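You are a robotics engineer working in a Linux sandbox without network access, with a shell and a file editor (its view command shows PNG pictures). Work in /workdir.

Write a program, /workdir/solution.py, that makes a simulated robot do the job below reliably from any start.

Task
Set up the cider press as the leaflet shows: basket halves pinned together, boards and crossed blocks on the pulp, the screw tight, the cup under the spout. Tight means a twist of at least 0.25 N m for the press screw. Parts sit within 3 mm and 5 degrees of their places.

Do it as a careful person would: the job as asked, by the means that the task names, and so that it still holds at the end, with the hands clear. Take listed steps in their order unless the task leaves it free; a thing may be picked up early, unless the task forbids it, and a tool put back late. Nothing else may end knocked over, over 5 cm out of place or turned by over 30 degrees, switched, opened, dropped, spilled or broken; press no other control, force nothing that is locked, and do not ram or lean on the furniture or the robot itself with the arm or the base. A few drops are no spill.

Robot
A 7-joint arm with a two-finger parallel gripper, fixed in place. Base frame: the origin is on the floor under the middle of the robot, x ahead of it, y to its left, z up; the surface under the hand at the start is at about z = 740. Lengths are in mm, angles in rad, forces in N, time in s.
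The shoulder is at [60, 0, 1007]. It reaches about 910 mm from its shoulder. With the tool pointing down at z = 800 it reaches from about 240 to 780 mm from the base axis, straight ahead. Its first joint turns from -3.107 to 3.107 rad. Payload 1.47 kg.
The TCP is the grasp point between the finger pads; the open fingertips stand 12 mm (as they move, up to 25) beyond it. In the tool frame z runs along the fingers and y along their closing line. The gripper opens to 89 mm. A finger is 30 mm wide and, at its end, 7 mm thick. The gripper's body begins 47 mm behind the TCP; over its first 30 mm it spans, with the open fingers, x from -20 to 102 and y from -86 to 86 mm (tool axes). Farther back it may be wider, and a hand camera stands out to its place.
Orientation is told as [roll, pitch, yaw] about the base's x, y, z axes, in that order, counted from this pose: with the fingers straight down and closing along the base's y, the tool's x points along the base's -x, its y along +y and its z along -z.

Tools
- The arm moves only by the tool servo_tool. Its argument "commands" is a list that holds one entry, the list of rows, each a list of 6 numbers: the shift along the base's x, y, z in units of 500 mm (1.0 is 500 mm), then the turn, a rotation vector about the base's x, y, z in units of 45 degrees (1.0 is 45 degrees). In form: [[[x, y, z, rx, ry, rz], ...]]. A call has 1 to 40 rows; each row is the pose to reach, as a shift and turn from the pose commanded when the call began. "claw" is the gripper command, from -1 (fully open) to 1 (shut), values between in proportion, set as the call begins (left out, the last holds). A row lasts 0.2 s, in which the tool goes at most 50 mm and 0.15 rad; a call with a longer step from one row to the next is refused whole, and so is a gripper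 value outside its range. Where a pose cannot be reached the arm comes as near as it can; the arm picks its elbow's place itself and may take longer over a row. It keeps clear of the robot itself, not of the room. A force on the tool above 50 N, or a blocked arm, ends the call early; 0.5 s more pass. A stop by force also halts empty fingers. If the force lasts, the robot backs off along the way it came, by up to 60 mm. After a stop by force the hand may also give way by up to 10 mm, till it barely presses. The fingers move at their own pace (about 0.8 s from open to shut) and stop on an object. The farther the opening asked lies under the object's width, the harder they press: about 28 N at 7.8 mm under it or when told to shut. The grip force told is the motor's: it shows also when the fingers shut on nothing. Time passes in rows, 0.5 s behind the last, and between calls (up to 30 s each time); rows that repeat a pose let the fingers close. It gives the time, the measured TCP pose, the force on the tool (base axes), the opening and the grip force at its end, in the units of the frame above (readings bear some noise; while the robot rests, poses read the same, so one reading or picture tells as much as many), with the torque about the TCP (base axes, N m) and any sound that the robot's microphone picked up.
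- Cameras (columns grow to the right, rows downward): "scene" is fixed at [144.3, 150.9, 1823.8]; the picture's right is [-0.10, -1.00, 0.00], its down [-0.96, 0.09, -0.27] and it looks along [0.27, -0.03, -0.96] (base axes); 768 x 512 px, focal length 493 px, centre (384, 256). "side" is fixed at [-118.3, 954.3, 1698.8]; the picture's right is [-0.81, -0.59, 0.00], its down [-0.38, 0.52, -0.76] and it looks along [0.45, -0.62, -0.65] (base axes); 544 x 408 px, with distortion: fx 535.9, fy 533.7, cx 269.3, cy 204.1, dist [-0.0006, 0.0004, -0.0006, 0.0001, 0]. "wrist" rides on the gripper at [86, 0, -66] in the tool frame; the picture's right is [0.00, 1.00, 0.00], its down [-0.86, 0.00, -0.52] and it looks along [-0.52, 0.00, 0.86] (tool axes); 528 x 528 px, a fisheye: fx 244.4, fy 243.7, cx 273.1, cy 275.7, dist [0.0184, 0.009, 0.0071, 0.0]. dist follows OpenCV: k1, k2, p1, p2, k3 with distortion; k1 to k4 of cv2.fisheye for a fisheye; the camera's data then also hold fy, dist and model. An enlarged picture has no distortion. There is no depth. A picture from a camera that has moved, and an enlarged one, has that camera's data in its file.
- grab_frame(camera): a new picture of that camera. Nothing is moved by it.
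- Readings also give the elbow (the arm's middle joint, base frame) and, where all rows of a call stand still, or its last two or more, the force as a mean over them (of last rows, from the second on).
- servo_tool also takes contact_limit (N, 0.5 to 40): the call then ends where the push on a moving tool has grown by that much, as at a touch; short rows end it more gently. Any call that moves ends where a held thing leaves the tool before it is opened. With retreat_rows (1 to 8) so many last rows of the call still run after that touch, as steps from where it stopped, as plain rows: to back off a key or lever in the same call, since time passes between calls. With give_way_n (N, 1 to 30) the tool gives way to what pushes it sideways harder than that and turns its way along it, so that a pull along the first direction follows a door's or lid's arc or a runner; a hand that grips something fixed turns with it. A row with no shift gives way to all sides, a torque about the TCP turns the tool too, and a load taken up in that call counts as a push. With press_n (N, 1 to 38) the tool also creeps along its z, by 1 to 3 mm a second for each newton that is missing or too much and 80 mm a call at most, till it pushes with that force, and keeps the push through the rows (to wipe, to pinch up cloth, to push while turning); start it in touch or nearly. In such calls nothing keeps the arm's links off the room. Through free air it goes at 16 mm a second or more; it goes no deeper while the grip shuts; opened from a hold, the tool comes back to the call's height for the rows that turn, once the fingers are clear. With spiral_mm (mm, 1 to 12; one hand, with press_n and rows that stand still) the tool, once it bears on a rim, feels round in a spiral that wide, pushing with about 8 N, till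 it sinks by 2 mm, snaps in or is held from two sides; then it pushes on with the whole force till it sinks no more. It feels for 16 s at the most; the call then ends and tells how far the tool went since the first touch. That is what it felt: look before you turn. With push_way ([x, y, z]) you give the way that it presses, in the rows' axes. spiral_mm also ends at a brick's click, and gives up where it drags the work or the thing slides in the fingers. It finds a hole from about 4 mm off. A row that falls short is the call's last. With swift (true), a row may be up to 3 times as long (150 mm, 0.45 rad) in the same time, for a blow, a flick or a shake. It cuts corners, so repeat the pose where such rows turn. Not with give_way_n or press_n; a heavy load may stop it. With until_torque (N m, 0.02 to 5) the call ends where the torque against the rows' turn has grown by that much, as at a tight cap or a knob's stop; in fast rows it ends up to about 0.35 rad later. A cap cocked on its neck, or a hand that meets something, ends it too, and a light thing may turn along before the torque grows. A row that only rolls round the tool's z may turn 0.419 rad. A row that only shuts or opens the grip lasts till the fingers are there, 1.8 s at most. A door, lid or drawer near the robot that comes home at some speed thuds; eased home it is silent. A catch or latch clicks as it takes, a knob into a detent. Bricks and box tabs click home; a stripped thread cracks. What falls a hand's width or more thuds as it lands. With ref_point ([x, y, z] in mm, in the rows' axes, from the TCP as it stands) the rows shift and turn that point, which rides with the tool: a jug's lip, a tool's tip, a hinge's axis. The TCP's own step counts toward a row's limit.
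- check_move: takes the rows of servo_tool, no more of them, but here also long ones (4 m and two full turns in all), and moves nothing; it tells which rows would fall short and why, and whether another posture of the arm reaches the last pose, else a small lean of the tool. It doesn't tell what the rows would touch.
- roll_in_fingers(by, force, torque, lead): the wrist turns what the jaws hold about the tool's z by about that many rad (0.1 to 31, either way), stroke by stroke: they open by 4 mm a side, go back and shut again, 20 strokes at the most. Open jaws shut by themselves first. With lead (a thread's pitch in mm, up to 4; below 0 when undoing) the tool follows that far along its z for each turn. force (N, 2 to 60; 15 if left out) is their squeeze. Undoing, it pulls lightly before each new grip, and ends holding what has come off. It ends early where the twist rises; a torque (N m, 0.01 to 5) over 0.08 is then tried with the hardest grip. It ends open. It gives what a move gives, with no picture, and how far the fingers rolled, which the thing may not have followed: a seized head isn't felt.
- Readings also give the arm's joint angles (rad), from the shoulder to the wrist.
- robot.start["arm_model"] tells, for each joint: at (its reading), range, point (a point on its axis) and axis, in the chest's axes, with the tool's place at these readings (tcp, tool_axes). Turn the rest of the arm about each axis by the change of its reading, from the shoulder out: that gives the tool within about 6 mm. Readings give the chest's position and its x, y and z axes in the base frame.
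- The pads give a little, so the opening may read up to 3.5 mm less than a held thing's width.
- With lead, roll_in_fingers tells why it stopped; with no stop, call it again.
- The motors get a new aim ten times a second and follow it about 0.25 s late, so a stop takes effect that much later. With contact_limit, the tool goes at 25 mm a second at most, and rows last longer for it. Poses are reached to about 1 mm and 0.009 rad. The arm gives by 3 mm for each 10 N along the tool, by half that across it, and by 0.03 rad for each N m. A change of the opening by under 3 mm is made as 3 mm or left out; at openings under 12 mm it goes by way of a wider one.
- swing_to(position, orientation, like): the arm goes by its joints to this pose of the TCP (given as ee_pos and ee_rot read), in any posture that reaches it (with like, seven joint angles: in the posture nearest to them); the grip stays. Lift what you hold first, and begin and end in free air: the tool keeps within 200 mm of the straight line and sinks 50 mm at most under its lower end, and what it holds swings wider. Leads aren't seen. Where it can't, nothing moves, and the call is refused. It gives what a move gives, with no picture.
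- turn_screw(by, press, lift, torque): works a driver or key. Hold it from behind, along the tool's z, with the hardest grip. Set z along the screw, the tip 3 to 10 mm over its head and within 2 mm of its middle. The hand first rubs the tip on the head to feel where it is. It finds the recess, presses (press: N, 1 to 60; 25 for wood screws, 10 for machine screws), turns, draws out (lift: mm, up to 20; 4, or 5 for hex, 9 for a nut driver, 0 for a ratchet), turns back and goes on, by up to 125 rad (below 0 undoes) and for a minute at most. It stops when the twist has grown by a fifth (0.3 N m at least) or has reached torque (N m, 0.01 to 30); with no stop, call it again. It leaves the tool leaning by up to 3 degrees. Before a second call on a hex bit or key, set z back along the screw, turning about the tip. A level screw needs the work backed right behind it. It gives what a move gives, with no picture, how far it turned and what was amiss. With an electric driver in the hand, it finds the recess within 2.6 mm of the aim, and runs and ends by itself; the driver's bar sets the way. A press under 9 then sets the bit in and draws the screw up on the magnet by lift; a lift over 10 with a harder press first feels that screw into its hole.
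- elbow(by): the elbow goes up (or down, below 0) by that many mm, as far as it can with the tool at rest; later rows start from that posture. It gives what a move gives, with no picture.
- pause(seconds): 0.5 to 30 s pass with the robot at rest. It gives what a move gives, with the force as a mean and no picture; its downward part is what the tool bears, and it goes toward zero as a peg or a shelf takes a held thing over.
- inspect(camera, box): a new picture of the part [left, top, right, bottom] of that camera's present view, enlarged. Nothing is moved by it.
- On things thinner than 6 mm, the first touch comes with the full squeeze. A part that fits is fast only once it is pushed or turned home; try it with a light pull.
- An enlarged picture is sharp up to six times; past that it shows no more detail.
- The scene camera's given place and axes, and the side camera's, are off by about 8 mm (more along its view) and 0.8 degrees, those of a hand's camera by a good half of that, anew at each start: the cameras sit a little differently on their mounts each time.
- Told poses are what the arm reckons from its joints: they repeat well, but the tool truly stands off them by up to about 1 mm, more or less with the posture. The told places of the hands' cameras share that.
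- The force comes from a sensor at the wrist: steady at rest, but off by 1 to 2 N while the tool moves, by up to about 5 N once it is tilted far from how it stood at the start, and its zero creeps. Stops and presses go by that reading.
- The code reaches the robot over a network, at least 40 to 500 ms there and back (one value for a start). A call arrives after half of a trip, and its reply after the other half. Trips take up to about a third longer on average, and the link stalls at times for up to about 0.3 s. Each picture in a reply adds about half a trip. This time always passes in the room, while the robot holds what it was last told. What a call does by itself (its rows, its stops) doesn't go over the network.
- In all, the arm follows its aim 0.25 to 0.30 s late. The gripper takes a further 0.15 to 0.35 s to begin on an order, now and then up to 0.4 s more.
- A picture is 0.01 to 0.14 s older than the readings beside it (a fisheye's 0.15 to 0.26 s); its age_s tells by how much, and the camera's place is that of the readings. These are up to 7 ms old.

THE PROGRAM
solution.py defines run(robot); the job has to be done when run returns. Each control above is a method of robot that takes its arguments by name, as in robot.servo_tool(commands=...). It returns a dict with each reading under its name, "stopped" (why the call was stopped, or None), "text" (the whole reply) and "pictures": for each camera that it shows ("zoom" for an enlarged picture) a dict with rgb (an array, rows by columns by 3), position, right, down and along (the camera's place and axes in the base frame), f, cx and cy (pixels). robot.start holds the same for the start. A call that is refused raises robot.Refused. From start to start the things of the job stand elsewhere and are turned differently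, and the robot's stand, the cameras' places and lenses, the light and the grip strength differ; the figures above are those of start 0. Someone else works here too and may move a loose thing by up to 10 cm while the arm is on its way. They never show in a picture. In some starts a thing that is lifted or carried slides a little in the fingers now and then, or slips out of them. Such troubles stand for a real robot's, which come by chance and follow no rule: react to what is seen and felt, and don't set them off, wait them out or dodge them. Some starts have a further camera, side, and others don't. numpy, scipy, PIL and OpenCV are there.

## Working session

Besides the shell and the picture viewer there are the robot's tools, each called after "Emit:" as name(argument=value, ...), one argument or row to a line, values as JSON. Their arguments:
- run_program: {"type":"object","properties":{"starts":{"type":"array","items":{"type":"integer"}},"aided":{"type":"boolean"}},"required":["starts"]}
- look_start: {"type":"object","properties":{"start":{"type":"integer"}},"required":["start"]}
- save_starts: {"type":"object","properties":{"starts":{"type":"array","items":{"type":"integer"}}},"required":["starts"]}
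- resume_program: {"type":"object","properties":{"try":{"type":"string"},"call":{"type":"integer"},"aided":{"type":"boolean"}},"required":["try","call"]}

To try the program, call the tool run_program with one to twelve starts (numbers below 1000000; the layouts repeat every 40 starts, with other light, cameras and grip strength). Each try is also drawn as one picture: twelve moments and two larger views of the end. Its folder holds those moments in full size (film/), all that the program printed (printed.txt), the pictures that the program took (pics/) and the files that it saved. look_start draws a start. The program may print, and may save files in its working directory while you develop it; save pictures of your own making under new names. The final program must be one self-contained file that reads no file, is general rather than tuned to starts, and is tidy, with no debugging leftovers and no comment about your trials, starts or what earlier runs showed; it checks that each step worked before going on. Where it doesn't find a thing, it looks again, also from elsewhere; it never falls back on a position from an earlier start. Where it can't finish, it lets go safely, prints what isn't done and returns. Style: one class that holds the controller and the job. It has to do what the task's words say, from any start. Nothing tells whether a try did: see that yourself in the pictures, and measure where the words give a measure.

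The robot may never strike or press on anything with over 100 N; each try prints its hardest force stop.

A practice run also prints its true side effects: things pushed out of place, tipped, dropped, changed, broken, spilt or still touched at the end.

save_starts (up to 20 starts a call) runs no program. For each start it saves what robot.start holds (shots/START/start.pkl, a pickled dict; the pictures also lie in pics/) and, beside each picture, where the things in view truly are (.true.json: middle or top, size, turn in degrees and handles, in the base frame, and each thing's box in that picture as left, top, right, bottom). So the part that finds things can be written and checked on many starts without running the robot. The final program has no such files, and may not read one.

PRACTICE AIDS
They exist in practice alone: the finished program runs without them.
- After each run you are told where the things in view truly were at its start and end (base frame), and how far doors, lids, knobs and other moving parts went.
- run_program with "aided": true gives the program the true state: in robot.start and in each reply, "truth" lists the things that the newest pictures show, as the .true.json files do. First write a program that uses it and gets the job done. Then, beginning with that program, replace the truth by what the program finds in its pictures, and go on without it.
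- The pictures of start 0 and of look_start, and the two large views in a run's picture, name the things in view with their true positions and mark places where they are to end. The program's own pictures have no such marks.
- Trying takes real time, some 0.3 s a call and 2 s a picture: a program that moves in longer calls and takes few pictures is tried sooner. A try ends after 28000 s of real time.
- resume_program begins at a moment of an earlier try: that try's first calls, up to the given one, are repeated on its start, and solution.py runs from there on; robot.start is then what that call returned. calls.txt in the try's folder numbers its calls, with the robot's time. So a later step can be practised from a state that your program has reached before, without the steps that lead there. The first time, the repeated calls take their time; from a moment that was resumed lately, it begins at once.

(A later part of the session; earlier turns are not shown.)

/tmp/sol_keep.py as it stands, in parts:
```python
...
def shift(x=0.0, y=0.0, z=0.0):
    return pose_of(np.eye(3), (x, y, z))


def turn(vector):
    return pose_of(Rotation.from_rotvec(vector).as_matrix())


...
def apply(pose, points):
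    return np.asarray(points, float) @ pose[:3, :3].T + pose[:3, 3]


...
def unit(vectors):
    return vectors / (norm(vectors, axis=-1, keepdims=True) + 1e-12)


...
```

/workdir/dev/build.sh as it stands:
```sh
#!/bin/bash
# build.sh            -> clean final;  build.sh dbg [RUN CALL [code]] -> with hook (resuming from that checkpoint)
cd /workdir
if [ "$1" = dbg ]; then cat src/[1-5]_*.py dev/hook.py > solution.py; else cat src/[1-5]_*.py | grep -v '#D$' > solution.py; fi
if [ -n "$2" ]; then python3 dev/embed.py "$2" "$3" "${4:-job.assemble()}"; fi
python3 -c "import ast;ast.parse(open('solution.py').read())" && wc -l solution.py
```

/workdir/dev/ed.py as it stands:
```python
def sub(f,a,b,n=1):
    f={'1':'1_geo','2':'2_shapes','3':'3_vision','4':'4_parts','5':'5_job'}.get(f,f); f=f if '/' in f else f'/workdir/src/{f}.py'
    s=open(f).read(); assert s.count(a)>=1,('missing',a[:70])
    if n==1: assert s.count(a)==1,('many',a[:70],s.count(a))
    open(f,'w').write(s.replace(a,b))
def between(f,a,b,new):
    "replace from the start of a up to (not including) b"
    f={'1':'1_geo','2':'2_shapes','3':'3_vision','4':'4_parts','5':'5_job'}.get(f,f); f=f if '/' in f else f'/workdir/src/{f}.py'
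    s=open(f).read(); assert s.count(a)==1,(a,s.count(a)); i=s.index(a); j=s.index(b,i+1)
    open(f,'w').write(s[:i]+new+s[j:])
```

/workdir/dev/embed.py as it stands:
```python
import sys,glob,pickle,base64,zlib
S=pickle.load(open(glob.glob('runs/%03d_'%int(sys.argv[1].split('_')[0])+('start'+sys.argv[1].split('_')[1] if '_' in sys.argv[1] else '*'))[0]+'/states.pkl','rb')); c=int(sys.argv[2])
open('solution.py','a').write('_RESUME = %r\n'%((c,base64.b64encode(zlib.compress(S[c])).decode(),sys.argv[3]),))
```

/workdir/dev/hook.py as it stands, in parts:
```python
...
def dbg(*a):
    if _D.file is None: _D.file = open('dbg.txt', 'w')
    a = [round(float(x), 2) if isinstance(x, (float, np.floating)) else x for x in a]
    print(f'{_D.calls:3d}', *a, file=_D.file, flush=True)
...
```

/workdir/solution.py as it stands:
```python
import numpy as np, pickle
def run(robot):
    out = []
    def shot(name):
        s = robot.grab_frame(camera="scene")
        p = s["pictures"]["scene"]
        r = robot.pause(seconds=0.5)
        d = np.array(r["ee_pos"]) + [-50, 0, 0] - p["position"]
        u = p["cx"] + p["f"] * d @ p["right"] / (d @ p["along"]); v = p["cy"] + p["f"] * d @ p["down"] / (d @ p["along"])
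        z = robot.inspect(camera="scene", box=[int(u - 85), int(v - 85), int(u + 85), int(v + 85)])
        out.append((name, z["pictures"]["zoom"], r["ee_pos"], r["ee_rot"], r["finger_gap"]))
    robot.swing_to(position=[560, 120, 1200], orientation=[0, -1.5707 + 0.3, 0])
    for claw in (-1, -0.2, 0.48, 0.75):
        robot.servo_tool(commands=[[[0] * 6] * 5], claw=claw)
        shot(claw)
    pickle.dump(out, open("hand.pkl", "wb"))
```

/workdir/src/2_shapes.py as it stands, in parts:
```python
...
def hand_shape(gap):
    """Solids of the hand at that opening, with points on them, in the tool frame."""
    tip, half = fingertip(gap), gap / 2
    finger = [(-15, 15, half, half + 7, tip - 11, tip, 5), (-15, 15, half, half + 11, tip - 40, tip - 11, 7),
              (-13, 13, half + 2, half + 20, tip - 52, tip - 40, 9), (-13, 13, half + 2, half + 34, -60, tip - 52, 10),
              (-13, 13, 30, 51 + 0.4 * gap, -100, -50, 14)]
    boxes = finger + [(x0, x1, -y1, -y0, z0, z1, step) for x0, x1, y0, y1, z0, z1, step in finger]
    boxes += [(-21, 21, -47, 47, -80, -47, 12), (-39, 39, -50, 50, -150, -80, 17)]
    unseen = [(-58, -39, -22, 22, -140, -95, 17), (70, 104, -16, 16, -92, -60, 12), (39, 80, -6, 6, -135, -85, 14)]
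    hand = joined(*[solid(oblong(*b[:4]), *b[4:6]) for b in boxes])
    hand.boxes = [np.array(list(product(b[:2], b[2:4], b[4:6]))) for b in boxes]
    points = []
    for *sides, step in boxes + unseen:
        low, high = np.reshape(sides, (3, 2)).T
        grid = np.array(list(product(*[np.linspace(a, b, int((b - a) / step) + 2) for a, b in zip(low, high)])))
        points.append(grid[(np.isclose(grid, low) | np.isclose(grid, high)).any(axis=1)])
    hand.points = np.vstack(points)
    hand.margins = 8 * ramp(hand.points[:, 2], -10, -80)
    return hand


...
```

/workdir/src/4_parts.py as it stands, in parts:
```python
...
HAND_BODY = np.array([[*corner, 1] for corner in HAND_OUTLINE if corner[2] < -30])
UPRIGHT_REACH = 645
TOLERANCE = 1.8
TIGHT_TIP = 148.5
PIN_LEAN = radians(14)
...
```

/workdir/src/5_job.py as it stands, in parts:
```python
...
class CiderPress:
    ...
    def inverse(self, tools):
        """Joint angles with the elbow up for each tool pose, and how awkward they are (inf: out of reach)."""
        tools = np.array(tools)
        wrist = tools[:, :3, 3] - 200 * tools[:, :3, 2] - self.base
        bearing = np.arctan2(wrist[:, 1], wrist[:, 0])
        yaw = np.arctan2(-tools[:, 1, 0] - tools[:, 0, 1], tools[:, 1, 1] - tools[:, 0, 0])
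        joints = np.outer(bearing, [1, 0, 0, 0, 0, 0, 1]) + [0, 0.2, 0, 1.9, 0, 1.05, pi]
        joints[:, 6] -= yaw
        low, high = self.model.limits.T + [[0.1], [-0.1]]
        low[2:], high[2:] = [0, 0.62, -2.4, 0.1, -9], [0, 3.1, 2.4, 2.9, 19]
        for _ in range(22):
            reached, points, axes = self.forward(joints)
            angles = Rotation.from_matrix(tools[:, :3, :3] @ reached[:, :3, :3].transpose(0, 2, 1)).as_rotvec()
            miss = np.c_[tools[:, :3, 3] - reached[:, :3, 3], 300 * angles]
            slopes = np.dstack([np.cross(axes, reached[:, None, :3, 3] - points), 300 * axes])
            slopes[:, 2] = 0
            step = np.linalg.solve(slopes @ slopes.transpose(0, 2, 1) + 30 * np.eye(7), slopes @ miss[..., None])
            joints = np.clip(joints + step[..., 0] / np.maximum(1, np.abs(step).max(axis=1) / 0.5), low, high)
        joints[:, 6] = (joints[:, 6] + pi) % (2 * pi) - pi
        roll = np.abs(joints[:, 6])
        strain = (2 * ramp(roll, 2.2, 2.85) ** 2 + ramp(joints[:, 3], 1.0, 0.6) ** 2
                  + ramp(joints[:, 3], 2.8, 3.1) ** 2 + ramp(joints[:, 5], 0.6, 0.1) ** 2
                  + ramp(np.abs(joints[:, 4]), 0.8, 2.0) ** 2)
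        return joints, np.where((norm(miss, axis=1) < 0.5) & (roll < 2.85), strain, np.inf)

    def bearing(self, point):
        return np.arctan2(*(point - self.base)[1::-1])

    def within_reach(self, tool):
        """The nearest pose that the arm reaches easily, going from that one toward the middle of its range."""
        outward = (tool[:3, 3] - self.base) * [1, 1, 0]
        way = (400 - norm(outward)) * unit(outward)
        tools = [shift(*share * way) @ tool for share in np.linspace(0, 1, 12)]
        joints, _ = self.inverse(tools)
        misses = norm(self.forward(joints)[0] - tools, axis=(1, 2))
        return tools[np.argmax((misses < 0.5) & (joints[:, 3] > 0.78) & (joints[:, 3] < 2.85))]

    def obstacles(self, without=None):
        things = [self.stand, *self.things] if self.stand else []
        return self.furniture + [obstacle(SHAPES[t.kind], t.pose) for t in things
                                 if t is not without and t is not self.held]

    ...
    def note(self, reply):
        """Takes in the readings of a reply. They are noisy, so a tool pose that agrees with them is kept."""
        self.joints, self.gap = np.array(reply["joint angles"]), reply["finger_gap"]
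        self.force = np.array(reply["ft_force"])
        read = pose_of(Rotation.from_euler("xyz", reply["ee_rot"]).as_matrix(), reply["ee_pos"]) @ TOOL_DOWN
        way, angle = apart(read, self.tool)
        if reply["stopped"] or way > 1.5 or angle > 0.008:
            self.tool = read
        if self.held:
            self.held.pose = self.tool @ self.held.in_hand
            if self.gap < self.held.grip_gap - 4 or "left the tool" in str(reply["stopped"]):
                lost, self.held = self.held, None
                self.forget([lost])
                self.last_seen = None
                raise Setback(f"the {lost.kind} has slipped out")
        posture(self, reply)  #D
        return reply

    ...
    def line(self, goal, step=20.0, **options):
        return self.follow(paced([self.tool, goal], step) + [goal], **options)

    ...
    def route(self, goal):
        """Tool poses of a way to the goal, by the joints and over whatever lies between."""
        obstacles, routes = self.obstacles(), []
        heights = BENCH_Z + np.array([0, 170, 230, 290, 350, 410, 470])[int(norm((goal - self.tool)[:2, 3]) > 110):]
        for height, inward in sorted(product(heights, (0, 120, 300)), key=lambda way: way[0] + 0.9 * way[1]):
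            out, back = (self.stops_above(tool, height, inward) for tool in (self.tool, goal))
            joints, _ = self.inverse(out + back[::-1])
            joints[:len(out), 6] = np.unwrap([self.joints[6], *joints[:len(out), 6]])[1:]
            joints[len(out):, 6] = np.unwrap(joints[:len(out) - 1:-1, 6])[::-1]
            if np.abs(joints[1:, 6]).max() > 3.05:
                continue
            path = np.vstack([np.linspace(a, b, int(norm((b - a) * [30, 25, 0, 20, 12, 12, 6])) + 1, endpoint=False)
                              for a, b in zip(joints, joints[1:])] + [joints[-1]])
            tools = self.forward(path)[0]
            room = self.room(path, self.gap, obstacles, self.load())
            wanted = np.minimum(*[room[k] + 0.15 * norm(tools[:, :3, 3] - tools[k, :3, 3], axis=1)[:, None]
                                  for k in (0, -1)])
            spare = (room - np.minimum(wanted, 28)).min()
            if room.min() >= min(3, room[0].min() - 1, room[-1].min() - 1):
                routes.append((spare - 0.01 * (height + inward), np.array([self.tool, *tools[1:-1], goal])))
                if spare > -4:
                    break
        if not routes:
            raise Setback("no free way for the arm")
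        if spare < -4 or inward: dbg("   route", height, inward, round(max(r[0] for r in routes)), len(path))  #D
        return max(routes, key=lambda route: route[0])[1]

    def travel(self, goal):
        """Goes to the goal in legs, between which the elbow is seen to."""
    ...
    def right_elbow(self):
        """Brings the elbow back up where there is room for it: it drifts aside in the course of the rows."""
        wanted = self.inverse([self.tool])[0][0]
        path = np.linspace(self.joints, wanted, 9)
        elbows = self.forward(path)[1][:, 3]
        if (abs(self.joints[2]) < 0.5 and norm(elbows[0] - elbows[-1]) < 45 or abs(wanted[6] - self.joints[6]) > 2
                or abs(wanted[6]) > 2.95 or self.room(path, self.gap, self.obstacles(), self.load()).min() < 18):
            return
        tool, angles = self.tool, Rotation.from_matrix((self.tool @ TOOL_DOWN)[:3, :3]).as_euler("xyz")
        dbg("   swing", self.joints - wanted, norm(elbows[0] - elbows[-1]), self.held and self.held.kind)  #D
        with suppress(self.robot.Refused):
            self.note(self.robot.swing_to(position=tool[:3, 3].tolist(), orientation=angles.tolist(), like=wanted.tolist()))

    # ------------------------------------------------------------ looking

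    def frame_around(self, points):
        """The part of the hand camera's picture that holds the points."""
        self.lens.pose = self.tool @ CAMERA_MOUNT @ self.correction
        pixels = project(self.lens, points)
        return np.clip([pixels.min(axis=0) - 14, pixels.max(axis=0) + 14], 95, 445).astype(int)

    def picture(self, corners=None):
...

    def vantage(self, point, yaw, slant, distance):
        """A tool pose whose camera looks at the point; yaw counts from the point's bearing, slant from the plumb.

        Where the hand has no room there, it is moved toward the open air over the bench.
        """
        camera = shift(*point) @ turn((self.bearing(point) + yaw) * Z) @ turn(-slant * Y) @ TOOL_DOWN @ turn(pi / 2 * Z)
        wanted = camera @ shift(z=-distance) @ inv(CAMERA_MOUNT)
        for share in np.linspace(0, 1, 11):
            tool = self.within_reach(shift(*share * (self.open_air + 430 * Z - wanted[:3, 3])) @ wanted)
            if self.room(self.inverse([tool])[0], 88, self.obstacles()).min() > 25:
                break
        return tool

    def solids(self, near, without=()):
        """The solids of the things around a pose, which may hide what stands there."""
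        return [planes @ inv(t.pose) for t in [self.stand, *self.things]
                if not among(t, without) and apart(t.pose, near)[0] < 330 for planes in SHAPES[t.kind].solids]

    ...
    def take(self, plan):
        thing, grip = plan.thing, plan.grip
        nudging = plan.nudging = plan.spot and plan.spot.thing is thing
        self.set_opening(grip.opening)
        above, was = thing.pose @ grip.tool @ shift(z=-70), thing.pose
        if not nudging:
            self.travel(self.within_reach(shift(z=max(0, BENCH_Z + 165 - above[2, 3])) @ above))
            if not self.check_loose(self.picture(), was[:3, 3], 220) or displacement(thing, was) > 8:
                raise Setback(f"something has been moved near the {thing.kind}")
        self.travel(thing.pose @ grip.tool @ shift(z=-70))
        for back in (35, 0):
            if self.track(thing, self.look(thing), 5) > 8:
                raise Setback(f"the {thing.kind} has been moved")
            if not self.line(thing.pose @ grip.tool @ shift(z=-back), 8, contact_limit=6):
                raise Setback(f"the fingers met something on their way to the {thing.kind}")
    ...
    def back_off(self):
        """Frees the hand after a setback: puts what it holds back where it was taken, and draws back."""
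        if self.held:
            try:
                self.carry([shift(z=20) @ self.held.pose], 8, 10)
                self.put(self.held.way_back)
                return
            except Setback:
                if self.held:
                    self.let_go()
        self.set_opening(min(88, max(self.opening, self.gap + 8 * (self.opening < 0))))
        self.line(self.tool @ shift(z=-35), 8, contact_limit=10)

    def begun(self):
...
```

```bash
cd /workdir/dev; cat > /tmp/e.py <<'EOF'
from ed import *
between('2','''    finger = [(-15, 15, half, half + 7, tip - 11, tip, 5)''','''    boxes = finger +''','''    finger = [(-15, 15, half, half + 7, tip - 11, tip, 5), (-15, 15, half, half + 11, tip - 22, tip - 11, 7),
              (-14, 14, half, half + 13.5, tip - 40, tip - 22, 8), (-13, 13, half + 2, half + 20, tip - 52, tip - 40, 9),
              (-13, 13, half + 2, half + 34, -60, tip - 52, 10), (-13, 13, 30, 53 + 0.38 * gap, -100, -44 - 0.07 * gap, 14)]
''')
sub('5','''        low[2:], high[2:] = [0, 0.62, -2.4, 0.1, -9], [0, 3.1, 2.4, 2.9, 19]
''','''        low[2:], high[2:], high[0] = [0, 0.62, -2.4, 0.1, -9], [0, 3.1, 2.4, 2.9, 19], LEFTMOST
''')
sub('5','''        outward = (tool[:3, 3] - self.base) * [1, 1, 0]
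        way = (400''','''        excess = max(0, self.bearing(apply(tool, [76, 0, -247])) - LEFTMOST + 0.12, self.bearing(tool[:3, 3]) - LEFTMOST)
        tool = shift(*self.base) @ turn(-excess * Z) @ shift(*-self.base) @ tool
        outward = (tool[:3, 3] - self.base) * [1, 1, 0]
        way = (400''')
sub('4','''UPRIGHT_REACH = 645
''','''UPRIGHT_REACH = 645
LEFTMOST = 1.8  # Turned farther to the left, the arm meets the mast on its pedestal.
''')
between('5','''    def vantage(self''','''    def solids(self''','''    def with_room(self, wanted, least):
        """That tool pose or, where the hand has less room there, one nearer to the open air over the bench."""
        for share in np.linspace(0, 1, 11):
            tool = self.within_reach(shift(*share * (self.open_air + 430 * Z - wanted[:3, 3])) @ wanted)
            if self.room(self.inverse([tool])[0], self.gap, self.obstacles()).min() > least:
                break
        return tool

    def vantage(self, point, yaw, slant, distance):
        """A tool pose whose camera looks at the point; yaw counts from the point's bearing, slant from the plumb."""
        camera = shift(*point) @ turn((self.bearing(point) + yaw) * Z) @ turn(-slant * Y) @ TOOL_DOWN @ turn(pi / 2 * Z)
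        return self.with_room(camera @ shift(z=-distance) @ inv(CAMERA_MOUNT), 25)

''')
sub('5','''self.travel(self.within_reach(shift(z=max(0, BENCH_Z + 165 - above[2, 3])) @ above))''','''self.travel(self.with_room(shift(z=max(0, BENCH_Z + 165 - above[2, 3])) @ above, 0))''')
sub('5','''            if room.min() >= min(3, room[0].min() - 1, room[-1].min() - 1):
''','''            if room.min() >= min(3, room[0].min() - 1, max(room[-1].min(), -4) - 1):
''')
between('5','''        tool, angles = self.tool, Rotation''','''    # ------------------------------------------------------------ looking''','''        dbg("   swing", self.joints - wanted, norm(elbows[0] - elbows[-1]), self.held and self.held.kind)  #D
        self.swing(self.tool)

    def swing(self, tool):
        """Goes to a tool pose nearby by the joints, into the posture with the elbow up."""
        angles = Rotation.from_matrix((tool @ TOOL_DOWN)[:3, :3]).as_euler("xyz")
        with suppress(self.robot.Refused):
            self.note(self.robot.swing_to(position=tool[:3, 3].tolist(), orientation=angles.tolist(),
                                          like=self.inverse([tool])[0][0].tolist()))

''')
sub('5','''        self.line(self.tool @ shift(z=-35), 8, contact_limit=10)
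''','''        ways = [-self.tool[:3, 2], Z, unit(self.open_air + 430 * Z - self.tool[:3, 3])]
        tools = [shift(*35 * way) @ self.tool for way in ways]
        room = self.room(self.inverse(tools)[0], self.gap, self.furniture).min(axis=1)
        self.line(tools[np.argmax(np.minimum(room, 5))], 8, contact_limit=10)
        if self.blocked:
            self.swing(self.with_room(shift(z=130) @ self.tool, 25))
''')
sub('5','''        self.force = np.array(reply["ft_force"])
''','''        self.force = np.array(reply["ft_force"])  #D
        self.blocked = "blocked" in str(reply["stopped"])
''')
EOF
PYTHONPATH=. python3 /tmp/e.py; cd ..; grep -n "self.force" src/5_job.py | grep -v "#D"; cat dev/ed.py; cat dev/hook.py | head -80
```

```text
def sub(f,a,b,n=1):
    f={'1':'1_geo','2':'2_shapes','3':'3_vision','4':'4_parts','5':'5_job'}.get(f,f); f=f if '/' in f else f'/workdir/src/{f}.py'
    s=open(f).read(); assert s.count(a)>=1,('missing',a[:70])
    if n==1: assert s.count(a)==1,('many',a[:70],s.count(a))
    open(f,'w').write(s.replace(a,b))
def between(f,a,b,new):
    "replace from the start of a up to (not including) b"
    f={'1':'1_geo','2':'2_shapes','3':'3_vision','4':'4_parts','5':'5_job'}.get(f,f); f=f if '/' in f else f'/workdir/src/{f}.py'
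    s=open(f).read(); assert s.count(a)==1,(a,s.count(a)); i=s.index(a); j=s.index(b,i+1)
    open(f,'w').write(s[:i]+new+s[j:])


import pickle, traceback, time as _time
np.set_printoptions(precision=2, suppress=True, linewidth=220)
_D = Record(lookouts=[], views=[], truth=[], calls=0, time=0, file=None, t0=_time.time())
_NAMES = {'press stand':'stand','basket half':'basket half','pressing board':'board','pressing block':'block','thrust disc':'disc','locking pin':'pin','juice cup':'cup','press screw':'screw','pin rack':'rack'}
_MID = {'stand':(30,0,84.5),'basket half':(38.5,0,55),'board':(31,0,13),'block':(0,0,10),'disc':(0,0,9),'pin':(0,0,2),'cup':(0,0,26),'rack':(0,0,20),'screw':(0,0,61.5)}
def dbg(*a):
    if _D.file is None: _D.file = open('dbg.txt', 'w')
    a = [round(float(x), 2) if isinstance(x, (float, np.floating)) else x for x in a]
    print(f'{_D.calls:3d}', *a, file=_D.file, flush=True)
def six(p):
    s = untwist(p); return '[%.1f %.1f %.1f | %.1f %.1f %.1f]' % (*s[:3], *np.degrees(s[3:]))
def err(t):
    c = apply(t.pose, _MID[t.kind]); ds = [c - o['centre'] for o in _D.truth if _NAMES.get(o['name']) == t.kind]
    return 'E(%.1f %.1f %.1f) z%.1f' % (*min(ds, key=norm), t.pose[2,3]-740) if ds else '@(%.0f %.0f %.0f)' % tuple(c)
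def hand_err(job, pose, first=False):
    t = job.held; c = apply(pose, _MID[t.kind]); os_ = [o for o in _D.truth if _NAMES.get(o['name']) == t.kind]
    if not os_: return ''
    o = min(os_, key=lambda o: norm(o['centre'] - c)); h = apply(inv(job.tool), o['centre']); mine = apply(inv(job.tool), c)
    if first: _D.h0 = h; _D.m0 = mine; return ''
    return 'T(%.1f %.1f %.1f) M(%.1f %.1f %.1f) tilt %s/%.0f' % (*(h - _D.h0), *(mine - _D.m0), o['tilt'], np.degrees(np.arccos(min(1, pose[2, 2]))))
def keep(job, view):
    _D.views.append(dict(call=_D.calls, rgb=cv2.imencode('.png', _D.picture['rgb'])[1], picture={k: v for k, v in _D.picture.items() if k != 'rgb'}, gap=job.gap, correction=job.correction,
        things=[(t.kind, (job.tool @ t.in_hand if t is job.held else t.pose).copy(), t is job.held) for t in ([job.stand] if job.stand else []) + job.things], truth=_D.truth))
def cand(t, guess, found):
    os_ = [o for o in _D.truth if _NAMES.get(o['name']) == t.kind]; c = apply(t.pose, _MID[t.kind]); d = min([norm(c - o['centre']) for o in os_] or [99])
    if (found.quality > 0.62) != (d < 6) or found.quality > .62 and (found.quality < .7 or d > 3): dbg('   cand', t.kind, np.array([guess.quality, guess.alone, found.edges, found.colour, found.alone]), found.count, err(t))
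def all_tiles(job, view, point):
    _D.lookouts.append(dict(call=_D.calls, point=point, stand=job.stand.pose.copy()))
    if len(_D.lookouts) <= 0:
        for cell in product(range(3), range(3)): view.tiles[cell] = job.picture([TILE_EDGES[list(cell)] - 2, TILE_EDGES[np.add(cell, 1)] + 2])
class _Spy:
    def __init__(s, r): s.r = r; s.start = r.start; s.Refused = r.Refused; _D.truth = r.start.get('truth', [])
    def __getattr__(s, n):
        def f(**k):
            _D.calls += 1
            o = getattr(s.r, n)(**k); _D.time = o.get('time', _D.time)
            if o.get('truth'): _D.truth = o['truth']
            if 'left the tool' in str(o.get('stopped')): dbg('   SLIP at', np.round(o['ee_pos']), 'gap', o['finger_gap'])
            if o.get('pictures'): _D.picture = list(o['pictures'].values())[-1]
            for line in o['text'].split('\n'):
                if any(w in line.lower() for w in ('sound', 'heard', 'thud', 'click', 'crack')): dbg('   TEXT', line[:200])
            for line in o['text'].split('\n'):
                if line.startswith('hardest') and line != getattr(_D, 'hard', ''): _D.hard = line; dbg('   HARD', line, o['stopped'])
            return o
        return f
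_STATES = {}
def checkpoint(job):
    d = {k: v for k, v in job.__dict__.items() if k not in ('robot', 'lens', 'earlier')}; d['earlier'] = {}
    d['lens'] = Record(**{k: v for k, v in job.lens.__dict__.items() if k not in ('image', 'tones', 'blurred')})
    _STATES[_D.calls] = pickle.dumps((d, _D.truth)); dbg('CHECKPOINT')
_RESUME = None
def debug_run(robot):
    try:
        if _RESUME:
            import base64, zlib
            job = CiderPress.__new__(CiderPress); job.robot = _Spy(robot); d, _D.truth = pickle.loads(zlib.decompress(base64.b64decode(_RESUME[1])))
            job.__dict__.update(d); _D.calls = _RESUME[0]
            for (k, old), (_, new) in zip(job.steps, leaflet_steps()):
                for a, b in zip(old, new):
                    if a.thing is None: a.pose = b.pose
            exec(_RESUME[2])
        else:
            job = CiderPress(_Spy(robot)); job.run()
    except Exception as e:
        dbg(traceback.format_exc()); print('EXC', repr(e))
    dbg('END time', _D.time, 'real', round(_time.time() - _D.t0), 'cpu', round(_time.process_time()))
    pickle.dump(_D.views, open('views.pkl', 'wb')); pickle.dump(_STATES, open('states.pkl', 'wb')); pickle.dump(_D.lookouts, open('lookouts.pkl', 'wb'))
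def posture(job, reply):
    if not hasattr(job, 'model') or 'elbow' not in reply: return
    w = job.inverse([job.tool])[0]; d = norm(job.forward(w)[1][0, 3] - job.forward(job.joints[None])[1][0, 3])
    if d > 110 and abs(d - getattr(_D, 'dev', 0)) > 30 or 'blocked' in str(reply['stopped']): dbg('   ELBOW', round(d), job.joints, 'want', w[0])
    _D.dev = d
```

```bash
cd /workdir/dev; cat > /tmp/e.py <<'EOF'
from ed import *
sub('5','''        excess = max(0, self.bearing(apply(tool, [76, 0, -247])) - LEFTMOST + 0.12, self.bearing(tool[:3, 3]) - LEFTMOST)
''','''        excess = max(0, self.bearing(apply(tool, [0, 0, -247])) - LEFTMOST + 0.12)
''')
EOF
PYTHONPATH=. python3 /tmp/e.py; cd ..; export OMP_NUM_THREADS=1; (python3 dev/plansim.py $(seq 0 2 39) > /tmp/p0.txt 2>&1 &) ; python3 dev/plansim.py $(seq 1 2 39) > /tmp/p1.txt 2>&1; sleep 30; sort -n /tmp/p0.txt /tmp/p1.txt | cut -c1-200
```

```text
0 0 0 10 0 0 0 0 0 blo3.2/15 15 0 scr5.1/80STAGE scr1.9/60 cup3.6/0 t28
1 30 15 10 0 0 0 0 0 15 15 0 scr1.1/0 0 t9
2 0 0 0 0 0 0 0 0 0 15 0 scr2.7/60 0 t12
3 30 15 20 0 0 0 0 0 0 15 0 scr1.6/0 15 t9
4 15 0 0 10 0 0 0 0 blo3.3/15 0 0 scr1.1/0 15 t10
5 0 0 0 0 0 0 0 0 blo4.1/0 15 0 scr1.1/0 0 t10
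6 0 0 0 0 0 0 0 0 0 15 0 scr5.6/20 0 t13
7 bas4.3/40 bas3.8/40 10 10 0 0 0 0 15 15 0 scr5.5/80STAGE scr1.9/60 0 t31
8 15 30 0 0 0 0 0 0 0 15 0 scr1.6/40 0 t11
9 bas4.1/40 30 0 10 15 0 0 0 15 0 0 scr1.9/15 0 t10
10 15 15 20 10 0 0 0 0 30 15 0 scr4.9/80STAGE scr1.7/50 0 t25
11 0 0 0 0 0 0 0 0 blo3.3/15 blo3.2/0 0 scr7.0/78STAGE scr1.9/60 0 t25
12 PULL 30 30 0 10 15 0 0 0 15 15 0 scr1.9/15 0 t9
13 30 0 10 10 0 0 0 0 0 15 0 scr5.4/90STAGE scr2.2/50 0 t26
14 15 15 0 0 0 0 0 0 0 0 0 scr6.2/70STAGE scr1.9/60 0 t23
15 early-board boa8.1/15STAGE 30 0 0 0 0 boa5.3/15STAGE 0 0 0 15 15 0 scr2.5/60 0 t14
16 30 0 10 0 15 0 0 0 blo4.0/0 15 0 scr2.2/60 15 t12
17 30 30 20 0 0 0 0 0 blo3.3/15 15 0 scr3.9/40 0 t9
18 early-block blo4.3/15STAGE 15 0 10 0 15 0 0 0 15 15 0 scr5.1/60 15 t18
19 15 0 0 10 0 0 0 0 15 15 0 scr1.4/0 0 t10
20 30 bas4.9/40STAGE 15 20 10 0 0 0 0 15 15 0 scr1.9/50 0 t13
21 0 0 10 10 0 0 0 0 15 30 0 scr2.1/60 0 t14
22 0 0 0 0 0 0 0 0 blo3.4/15 blo3.2/15 0 scr2.5/60 0 t12
23 early-block 0STAGE PULL bas4.1/40 15 10 10 0 0 0 0 15 15 0 scr5.8/90STAGE scr1.9/60 0 t32
24 15 0 0 0 0 0 0 0 15 0 0 scr5.2/80STAGE scr1.8/50 0 t26
25 30 15 0 0 0 0 0 0 15 15 0 scr1.1/0 0 t10
26 0 0 10 0 0 0 0 0 15 15 0 scr5.1/70 0 t11
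27 early-block blo5.2/0STAGE early-block blo5.9/15STAGE PULL 30 15 20 0 0 boa5.9/0STAGE boa4.0/30 0 0 blo6.1/45 15 15 scr5.1/90STAGE scr1.7/50 0 t38
28 early-block blo14.0/15STAGE 15 15 10 0 boa4.3/30 0 0 0 blo7.6/15 blo4.8/45 0 scr2.0/15 15 t8
29 30 15 10 0 15 0 0 0 blo3.3/0 15 0 scr1.9/50 15 t11
30 15 30 10 10 15 0 0 0 0 15 0 scr4.9/80STAGE scr1.7/50 0 t29
31 0 0 pin5.3/40 10 0 0 0 0 0 0 0 scr1.3/0 0 t11
32 15 0 0 0 0 0 0 0 0 15 15 scr1.1/0 cup5.1/29 t10
33 0 0 0 0 0 0 0 0 15 0 0 scr1.1/0 0 t11
34 30 15 10 0 15 15 0 0 0 15 0 scr2.0/60 15 t11
35 0 0 0 0 0 0 0 0 0 15 0 scr1.1/0 cup3.5/0 t10
36 15 15 0 0 0 0 0 0 blo4.6/0 15 0 scr2.6/50 0 t10
37 15 0 0 0 0 0 0 0 0 0 0 scr7.2/90STAGE scr1.9/60 15 t31
38 0 0 0 0 0 0 0 0 0 0 0 scr2.6/60 0 t11
39 early-screw scr9.8/87STAGE 0 0 0 0 0 0 0 0 15 15 0 scr2.6/60 0 t18
```

```bash
cd /workdir; dev/build.sh dbg; python3 -c "import ast;ast.parse(open('solution.py').read())"
```

```text
2048 solution.py
```

Emit:
run_program(
  starts=[93,98,60,61,62,64,66,68],
  aided=true,
)

```text
start 93: the program ran to its end; ended at 1159 s after 485 calls; force stops 0; side effects: none; picture: runs/030_start93/film.png
truly, at the start (base frame, mm): press stand middle [325.0, 515.0, 824.0], turned -37.0 degrees; basket half middle [189.0, 758.0, 795.0], turned 100.0 degrees; pressing board middle [52.0, 691.0, 753.0], turned -60.0 degrees; basket half middle [564.0, 416.0, 795.0], turned -53.0 degrees; pressing board middle [572.0, 248.0, 753.0], turned -25.0 degrees; pressing block middle [35.0, 506.0, 750.0], turned -143.0 degrees; pressing block middle [223.0, 326.0, 750.0], turned -114.0 degrees; pressing block middle [-10.0, 607.0, 750.0], turned -65.0 degrees; pressing block middle [-91.0, 649.0, 750.0], turned -26.0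 degrees; thrust disc middle [459.0, 311.0, 749.0], turned 44.0 degrees; locking pin middle [315.0, 265.0, 782.0], turned -45.0 degrees; locking pin middle [354.0, 226.0, 782.0], turned -45.0 degrees; juice cup middle [122.0, 568.0, 766.0], turned 46.0 degrees; press screw middle [457.0, 103.0, 758.0], turned 146.0 degrees; pin rack middle [361.0, 219.0, 760.0], turned -45.0 degrees
truly, at the end (base frame, mm): press stand middle [326.0, 515.0, 824.0], turned -37.0 degrees; basket half middle [367.0, 569.0, 879.0], turned -37.0 degrees; pressing board middle [363.0, 564.0, 912.0], turned -36.0 degrees; basket half middle [322.0, 509.0, 879.0], turned 143.0 degrees; pressing board middle [325.0, 514.0, 912.0], turned 143.0 degrees; pressing block middle [360.0, 559.0, 955.0], turned 53.0 degrees; pressing block middle [328.0, 517.0, 955.0], turned -127.0 degrees; pressing block middle [365.0, 523.0, 935.0], turned 143.0 degrees; pressing block middle [324.0, 554.0, 935.0], turned -37.0 degrees; thrust disc middle [344.0, 539.0, 974.0], turned 7.0 degrees; locking pin middle [410.0, 489.0, 924.0], turned -36.0 degrees; locking pin middle [278.0, 589.0, 924.0], turned -35.0 degrees; juice cup middle [262.0, 431.0, 782.0], turned 98.0 degrees; press screw middle [344.0, 539.0, 950.0], turned -145.0 degrees; pin rack middle [361.0, 219.0, 760.0], turned -45.0 degrees
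The cider press is set up.

start 98: the program ran to its end; ended at 979 s after 467 calls; force stops 0; side effects: none; picture: runs/030_start98/film.png
truly, at the start (base frame, mm): press stand middle [578.0, 183.0, 824.0], turned -89.0 degrees; basket half middle [653.0, 470.0, 795.0], turned -90.0 degrees; pressing board middle [551.0, 543.0, 753.0], turned 93.0 degrees; basket half middle [720.0, -40.0, 795.0], turned 31.0 degrees; pressing board middle [633.0, -206.0, 753.0], turned 170.0 degrees; pressing block middle [412.0, 370.0, 750.0], turned -47.0 degrees; pressing block middle [724.0, 378.0, 750.0], turned 168.0 degrees; pressing block middle [402.0, 547.0, 750.0], turned -82.0 degrees; pressing block middle [447.0, 472.0, 750.0], turned -146.0 degrees; thrust disc middle [510.0, -35.0, 749.0], turned -72.0 degrees; locking pin middle [374.0, 16.0, 782.0], turned -90.0 degrees; locking pin middle [374.0, -39.0, 782.0], turned -90.0 degrees; juice cup middle [355.0, 265.0, 766.0], turned 148.0 degrees; press screw middle [383.0, -215.0, 758.0], turned -89.0 degrees; pin rack middle [374.0, -49.0, 760.0], turned -90.0 degrees
truly, at the end (base frame, mm): press stand middle [578.0, 183.0, 824.0], turned -89.0 degrees; basket half middle [646.0, 185.0, 879.0], turned -89.0 degrees; pressing board middle [640.0, 185.0, 912.0], turned -89.0 degrees; basket half middle [570.0, 183.0, 879.0], turned 91.0 degrees; pressing board middle [577.0, 184.0, 912.0], turned 91.0 degrees; pressing block middle [634.0, 185.0, 955.0], turned -179.0 degrees; pressing block middle [607.0, 210.0, 935.0], turned -89.0 degrees; pressing block middle [607.0, 159.0, 935.0], turned -88.0 degrees; pressing block middle [582.0, 184.0, 955.0], turned -179.0 degrees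; thrust disc middle [608.0, 184.0, 974.0], turned 78.0 degrees; locking pin middle [606.0, 266.0, 924.0], turned -89.0 degrees; locking pin middle [609.0, 102.0, 924.0], turned -89.0 degrees; juice cup middle [472.0, 182.0, 782.0], turned 149.0 degrees; press screw middle [608.0, 184.0, 950.0], turned 24.0 degrees; pin rack middle [374.0, -49.0, 760.0], turned -90.0 degrees
The cider press is set up.

start 60: the program ran to its end; ended at 1358 s after 587 calls; force stops 0; side effects: none; picture: runs/030_start60/film.png
truly, at the start (base frame, mm): press stand middle [433.0, 486.0, 824.0], turned -48.0 degrees; basket half middle [299.0, 738.0, 795.0], turned -28.0 degrees; pressing board middle [144.0, 672.0, 753.0], turned -37.0 degrees; basket half middle [732.0, 460.0, 795.0], turned -60.0 degrees; pressing board middle [632.0, 151.0, 753.0], turned 59.0 degrees; pressing block middle [156.0, 524.0, 750.0], turned -71.0 degrees; pressing block middle [264.0, 584.0, 750.0], turned 130.0 degrees; pressing block middle [84.0, 566.0, 750.0], turned -44.0 degrees; pressing block middle [45.0, 635.0, 750.0], turned -106.0 degrees; thrust disc middle [536.0, 210.0, 749.0], turned -137.0 degrees; locking pin middle [401.0, 201.0, 782.0], turned -43.0 degrees; locking pin middle [441.0, 163.0, 782.0], turned -43.0 degrees; juice cup middle [190.0, 396.0, 766.0], turned 79.0 degrees; press screw middle [327.0, 315.0, 758.0], turned 43.0 degrees
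truly, at the end (base frame, mm): press stand middle [433.0, 486.0, 824.0], turned -48.0 degrees; basket half middle [483.0, 531.0, 879.0], turned -48.0 degrees; pressing board middle [479.0, 526.0, 912.0], turned -48.0 degrees; basket half middle [428.0, 480.0, 879.0], turned 132.0 degrees; pressing board middle [432.0, 484.0, 912.0], turned 132.0 degrees; pressing block middle [474.0, 486.0, 935.0], turned -47.0 degrees; pressing block middle [474.0, 522.0, 955.0], turned -137.0 degrees; pressing block middle [436.0, 488.0, 955.0], turned 43.0 degrees; pressing block middle [438.0, 524.0, 935.0], turned 132.0 degrees; thrust disc middle [455.0, 505.0, 974.0], turned -124.0 degrees; locking pin middle [512.0, 444.0, 924.0], turned -47.0 degrees; locking pin middle [400.0, 566.0, 924.0], turned -47.0 degrees; juice cup middle [355.0, 415.0, 782.0], turned -121.0 degrees; press screw middle [455.0, 506.0, 950.0], turned -155.0 degrees; leaflet middle [523.0, 777.0, 873.0], turned -47.0 degrees; pin rack middle [448.0, 156.0, 760.0], turned -43.0 degrees
The cider press is set up.

start 61: the program ran to its end; ended at 817 s after 475 calls; force stops 0; side effects: none; picture: runs/030_start61/film.png
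truly, at the start (base frame, mm): press stand middle [475.0, 100.0, 824.0], turned -90.0 degrees; basket half middle [538.0, 369.0, 795.0], turned 2.0 degrees; pressing board middle [382.0, 459.0, 753.0], turned 0.0 degrees; basket half middle [682.0, -151.0, 795.0], turned 39.0 degrees; pressing board middle [358.0, -309.0, 753.0], turned 179.0 degrees; pressing block middle [291.0, 115.0, 750.0], turned 20.0 degrees; pressing block middle [317.0, 282.0, 750.0], turned -158.0 degrees; pressing block middle [376.0, 378.0, 750.0], turned -57.0 degrees; pressing block middle [536.0, 271.0, 750.0], turned -164.0 degrees; thrust disc middle [437.0, -74.0, 749.0], turned -90.0 degrees; locking pin middle [290.0, -56.0, 782.0], turned -93.0 degrees; locking pin middle [287.0, -111.0, 782.0], turned -93.0 degrees; juice cup middle [437.0, 262.0, 766.0], turned 82.0 degrees; press screw middle [449.0, -184.0, 758.0], turned 104.0 degrees; pin rack middle [287.0, -121.0, 760.0], turned -93.0 degrees
truly, at the end (base frame, mm): press stand middle [475.0, 100.0, 824.0], turned -90.0 degrees; basket half middle [542.0, 369.0, 795.0], turned 2.0 degrees; pressing board middle [382.0, 459.0, 753.0], turned 0.0 degrees; basket half middle [544.0, 100.0, 879.0], turned -92.0 degrees; pressing board middle [358.0, -309.0, 753.0], turned 179.0 degrees; pressing block middle [291.0, 115.0, 750.0], turned 20.0 degrees; pressing block middle [317.0, 282.0, 750.0], turned -158.0 degrees; pressing block middle [376.0, 378.0, 750.0], turned -57.0 degrees; pressing block middle [536.0, 271.0, 750.0], turned -164.0 degrees; thrust disc middle [437.0, -74.0, 749.0], turned -90.0 degrees; locking pin middle [290.0, -56.0, 782.0], turned -93.0 degrees; locking pin middle [287.0, -111.0,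 782.0], turned -93.0 degrees; juice cup middle [437.0, 262.0, 766.0], turned 82.0 degrees; press screw middle [449.0, -184.0, 758.0], turned 104.0 degrees; pin rack middle [287.0, -121.0, 760.0], turned -93.0 degrees
Stopped, because the basket half did not go down into its place. Not done: basket half, pin, pin, board, board, block, block, block, block, disc, screw, cup, tightening the screw.

start 62: the program ran to its end; ended at 862 s after 398 calls; force stops 0; side effects: none; picture: runs/030_start62/film.png
truly, at the start (base frame, mm): press stand middle [482.0, 70.0, 824.0], turned -89.0 degrees; basket half middle [552.0, 312.0, 795.0], turned -88.0 degrees; pressing board middle [373.0, 401.0, 753.0], turned 1.0 degrees; basket half middle [677.0, -151.0, 795.0], turned -37.0 degrees; pressing board middle [361.0, -350.0, 753.0], turned -174.0 degrees; pressing block middle [271.0, 148.0, 750.0], turned 3.0 degrees; pressing block middle [272.0, 36.0, 750.0], turned 147.0 degrees; pressing block middle [322.0, 318.0, 750.0], turned -86.0 degrees; pressing block middle [297.0, 270.0, 750.0], turned 80.0 degrees; thrust disc middle [450.0, -132.0, 749.0], turned -74.0 degrees; locking pin middle [321.0, -138.0, 782.0], turned -88.0 degrees; locking pin middle [323.0, -193.0, 782.0], turned -88.0 degrees; juice cup middle [403.0, 238.0, 766.0], turned -112.0 degrees; press screw middle [480.0, -257.0, 758.0], turned -6.0 degrees; short green log middle [330.0, 485.0, 750.0], turned 0.0 degrees; short plain log middle [330.0, 535.0, 750.0], turned 0.0 degrees
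truly, at the end (base frame, mm): press stand middle [481.0, 70.0, 824.0], turned -89.0 degrees; basket half middle [474.0, 71.0, 879.0], turned 91.0 degrees; pressing board middle [480.0, 70.0, 912.0], turned 91.0 degrees; basket half middle [550.0, 72.0, 879.0], turned -89.0 degrees; pressing board middle [543.0, 71.0, 912.0], turned -90.0 degrees; pressing block middle [486.0, 70.0, 955.0], turned 1.0 degrees; pressing block middle [538.0, 70.0, 955.0], turned 1.0 degrees; pressing block middle [512.0, 45.0, 935.0], turned -89.0 degrees; pressing block middle [512.0, 97.0, 935.0], turned 91.0 degrees; thrust disc middle [512.0, 71.0, 974.0], turned -74.0 degrees; locking pin middle [510.0, 154.0, 924.0], turned -90.0 degrees; locking pin middle [513.0, -12.0, 924.0], turned -89.0 degrees; juice cup middle [376.0, 67.0, 782.0], turned 39.0 degrees; press screw middle [511.0, 70.0, 950.0], turned -87.0 degrees; leaflet middle [750.0, 218.0, 873.0], turned -86.0 degrees; pin rack middle [324.0, -203.0, 760.0], turned -88.0 degrees
The cider press is set up.

start 64: the program ran to its end; ended at 1065 s after 448 calls; force stops 0; side effects: none; picture: runs/030_start64/film.png
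truly, at the start (base frame, mm): press stand middle [475.0, 0.0, 824.0], turned -90.0 degrees; basket half middle [536.0, 323.0, 795.0], turned 93.0 degrees; pressing board middle [441.0, 315.0, 753.0], turned -90.0 degrees; basket half middle [770.0, -211.0, 795.0], turned 59.0 degrees; pressing board middle [593.0, -255.0, 753.0], turned 89.0 degrees; pressing block middle [379.0, 314.0, 750.0], turned -8.0 degrees; pressing block middle [389.0, 172.0, 750.0], turned 7.0 degrees; pressing block middle [283.0, 106.0, 750.0], turned -159.0 degrees; pressing block middle [293.0, 332.0, 750.0], turned -111.0 degrees; thrust disc middle [491.0, -220.0, 749.0], turned 58.0 degrees; locking pin middle [305.0, -173.0, 782.0], turned -58.0 degrees; locking pin middle [334.0, -220.0, 782.0], turned -58.0 degrees; juice cup middle [545.0, 169.0, 766.0], turned 96.0 degrees; press screw middle [293.0, -374.0, 758.0], turned 62.0 degrees; pin rack middle [340.0, -228.0, 760.0], turned -58.0 degrees
truly, at the end (base frame, mm): press stand middle [475.0, 0.0, 824.0], turned -90.0 degrees; basket half middle [543.0, 0.0, 879.0], turned -90.0 degrees; pressing board middle [474.0, 1.0, 912.0], turned 90.0 degrees; basket half middle [468.0, 0.0, 879.0], turned 89.0 degrees; pressing board middle [538.0, 0.0, 912.0], turned -90.0 degrees; pressing block middle [479.0, 1.0, 955.0], turned 0.0 degrees; pressing block middle [506.0, 26.0, 935.0], turned -90.0 degrees; pressing block middle [531.0, 0.0, 955.0], turned -180.0 degrees; pressing block middle [505.0, -26.0, 935.0], turned -90.0 degrees; thrust disc middle [505.0, 1.0, 974.0], turned 178.0 degrees; locking pin middle [506.0, 83.0, 924.0], turned 92.0 degrees; locking pin middle [505.0, -83.0, 924.0], turned 90.0 degrees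; juice cup middle [370.0, 0.0, 782.0], turned 158.0 degrees; press screw middle [505.0, 0.0, 950.0], turned 7.0 degrees; pin rack middle [340.0, -228.0, 760.0], turned -58.0 degrees; leaflet middle [778.0, 135.0, 873.0], turned -92.0 degrees
The cider press is set up.

start 66: the program ran to its end; ended at 1340 s after 610 calls; force stops 0; side effects: none; picture: runs/030_start66/film.png
truly, at the start (base frame, mm): press stand middle [483.0, 86.0, 824.0], turned -92.0 degrees; basket half middle [584.0, 408.0, 795.0], turned -94.0 degrees; pressing board middle [462.0, 436.0, 753.0], turned 103.0 degrees; basket half middle [696.0, -176.0, 795.0], turned -104.0 degrees; pressing board middle [501.0, -278.0, 753.0], turned 88.0 degrees; pressing block middle [362.0, 303.0, 750.0], turned 36.0 degrees; pressing block middle [271.0, 230.0, 750.0], turned 146.0 degrees; pressing block middle [373.0, 428.0, 750.0], turned 28.0 degrees; pressing block middle [268.0, 315.0, 750.0], turned 76.0 degrees; thrust disc middle [408.0, -127.0, 749.0], turned -75.0 degrees; locking pin middle [287.0, -77.0, 782.0], turned -89.0 degrees; locking pin middle [288.0, -132.0, 782.0], turned -89.0 degrees; juice cup middle [456.0, 302.0, 766.0], turned 85.0 degrees; press screw middle [303.0, -325.0, 757.0], turned -92.0 degrees; pin rack middle [288.0, -142.0, 760.0], turned -89.0 degrees
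truly, at the end (base frame, mm): press stand middle [483.0, 85.0, 824.0], turned -92.0 degrees; basket half middle [476.0, 86.0, 879.0], turned 87.0 degrees; pressing board middle [482.0, 86.0, 912.0], turned 88.0 degrees; basket half middle [552.0, 83.0, 879.0], turned -93.0 degrees; pressing board middle [546.0, 83.0, 912.0], turned -92.0 degrees; pressing block middle [487.0, 86.0, 955.0], turned 178.0 degrees; pressing block middle [512.0, 58.0, 935.0], turned 88.0 degrees; pressing block middle [515.0, 111.0, 935.0], turned -93.0 degrees; pressing block middle [539.0, 83.0, 955.0], turned -3.0 degrees; thrust disc middle [513.0, 85.0, 974.0], turned -78.0 degrees; locking pin middle [509.0, 2.0, 924.0], turned -92.0 degrees; locking pin middle [518.0, 168.0, 924.0], turned -90.0 degrees; juice cup middle [378.0, 91.0, 782.0], turned -158.0 degrees; press screw middle [513.0, 84.0, 950.0], turned -159.0 degrees; leaflet middle [758.0, 197.0, 873.0], turned -95.0 degrees; pin rack middle [288.0, -142.0, 760.0], turned -89.0 degrees
The cider press is set up.

start 68: the program ran to its end; ended at 858 s after 410 calls; force stops 0; side effects: none; picture: runs/030_start68/film.png
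truly, at the start (base frame, mm): press stand middle [280.0, 570.0, 824.0], turned -41.0 degrees; basket half middle [195.0, 730.0, 795.0], turned 45.0 degrees; pressing board middle [55.0, 789.0, 753.0], turned -40.0 degrees; basket half middle [547.0, 485.0, 795.0], turned -179.0 degrees; pressing board middle [452.0, 292.0, 753.0], turned 85.0 degrees; pressing block middle [-150.0, 625.0, 750.0], turned -128.0 degrees; pressing block middle [161.0, 423.0, 750.0], turned -140.0 degrees; pressing block middle [-115.0, 709.0, 750.0], turned 141.0 degrees; pressing block middle [28.0, 658.0, 750.0], turned -10.0 degrees; thrust disc middle [379.0, 395.0, 749.0], turned -36.0 degrees; locking pin middle [248.0, 298.0, 782.0], turned -40.0 degrees; locking pin middle [290.0, 262.0, 782.0], turned -40.0 degrees; juice cup middle [60.0, 499.0, 766.0], turned 175.0 degrees; press screw middle [344.0, 217.0, 801.0], turned -40.0 degrees; pin rack middle [298.0, 256.0, 760.0], turned -40.0 degrees
truly, at the end (base frame, mm): press stand middle [280.0, 570.0, 824.0], turned -41.0 degrees; basket half middle [275.0, 564.0, 879.0], turned 139.0 degrees; pressing board middle [320.0, 616.0, 912.0], turned -41.0 degrees; basket half middle [324.0, 621.0, 879.0], turned -41.0 degrees; pressing board middle [280.0, 570.0, 912.0], turned 140.0 degrees; pressing block middle [317.0, 612.0, 955.0], turned -131.0 degrees; pressing block middle [320.0, 575.0, 935.0], turned 140.0 degrees; pressing block middle [283.0, 573.0, 955.0], turned 49.0 degrees; pressing block middle [280.0, 610.0, 935.0], turned -41.0 degrees; thrust disc middle [299.0, 593.0, 974.0], turned -136.0 degrees; locking pin middle [237.0, 647.0, 924.0], turned 142.0 degrees; locking pin middle [363.0, 539.0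, 924.0], turned 139.0 degrees; juice cup middle [211.0, 490.0, 782.0], turned -20.0 degrees; press screw middle [300.0, 593.0, 950.0], turned 101.0 degrees; pin rack middle [298.0, 256.0, 760.0], turned -40.0 degrees; leaflet middle [361.0, 886.0, 873.0], turned -47.0 degrees
The cider press is set up.
```

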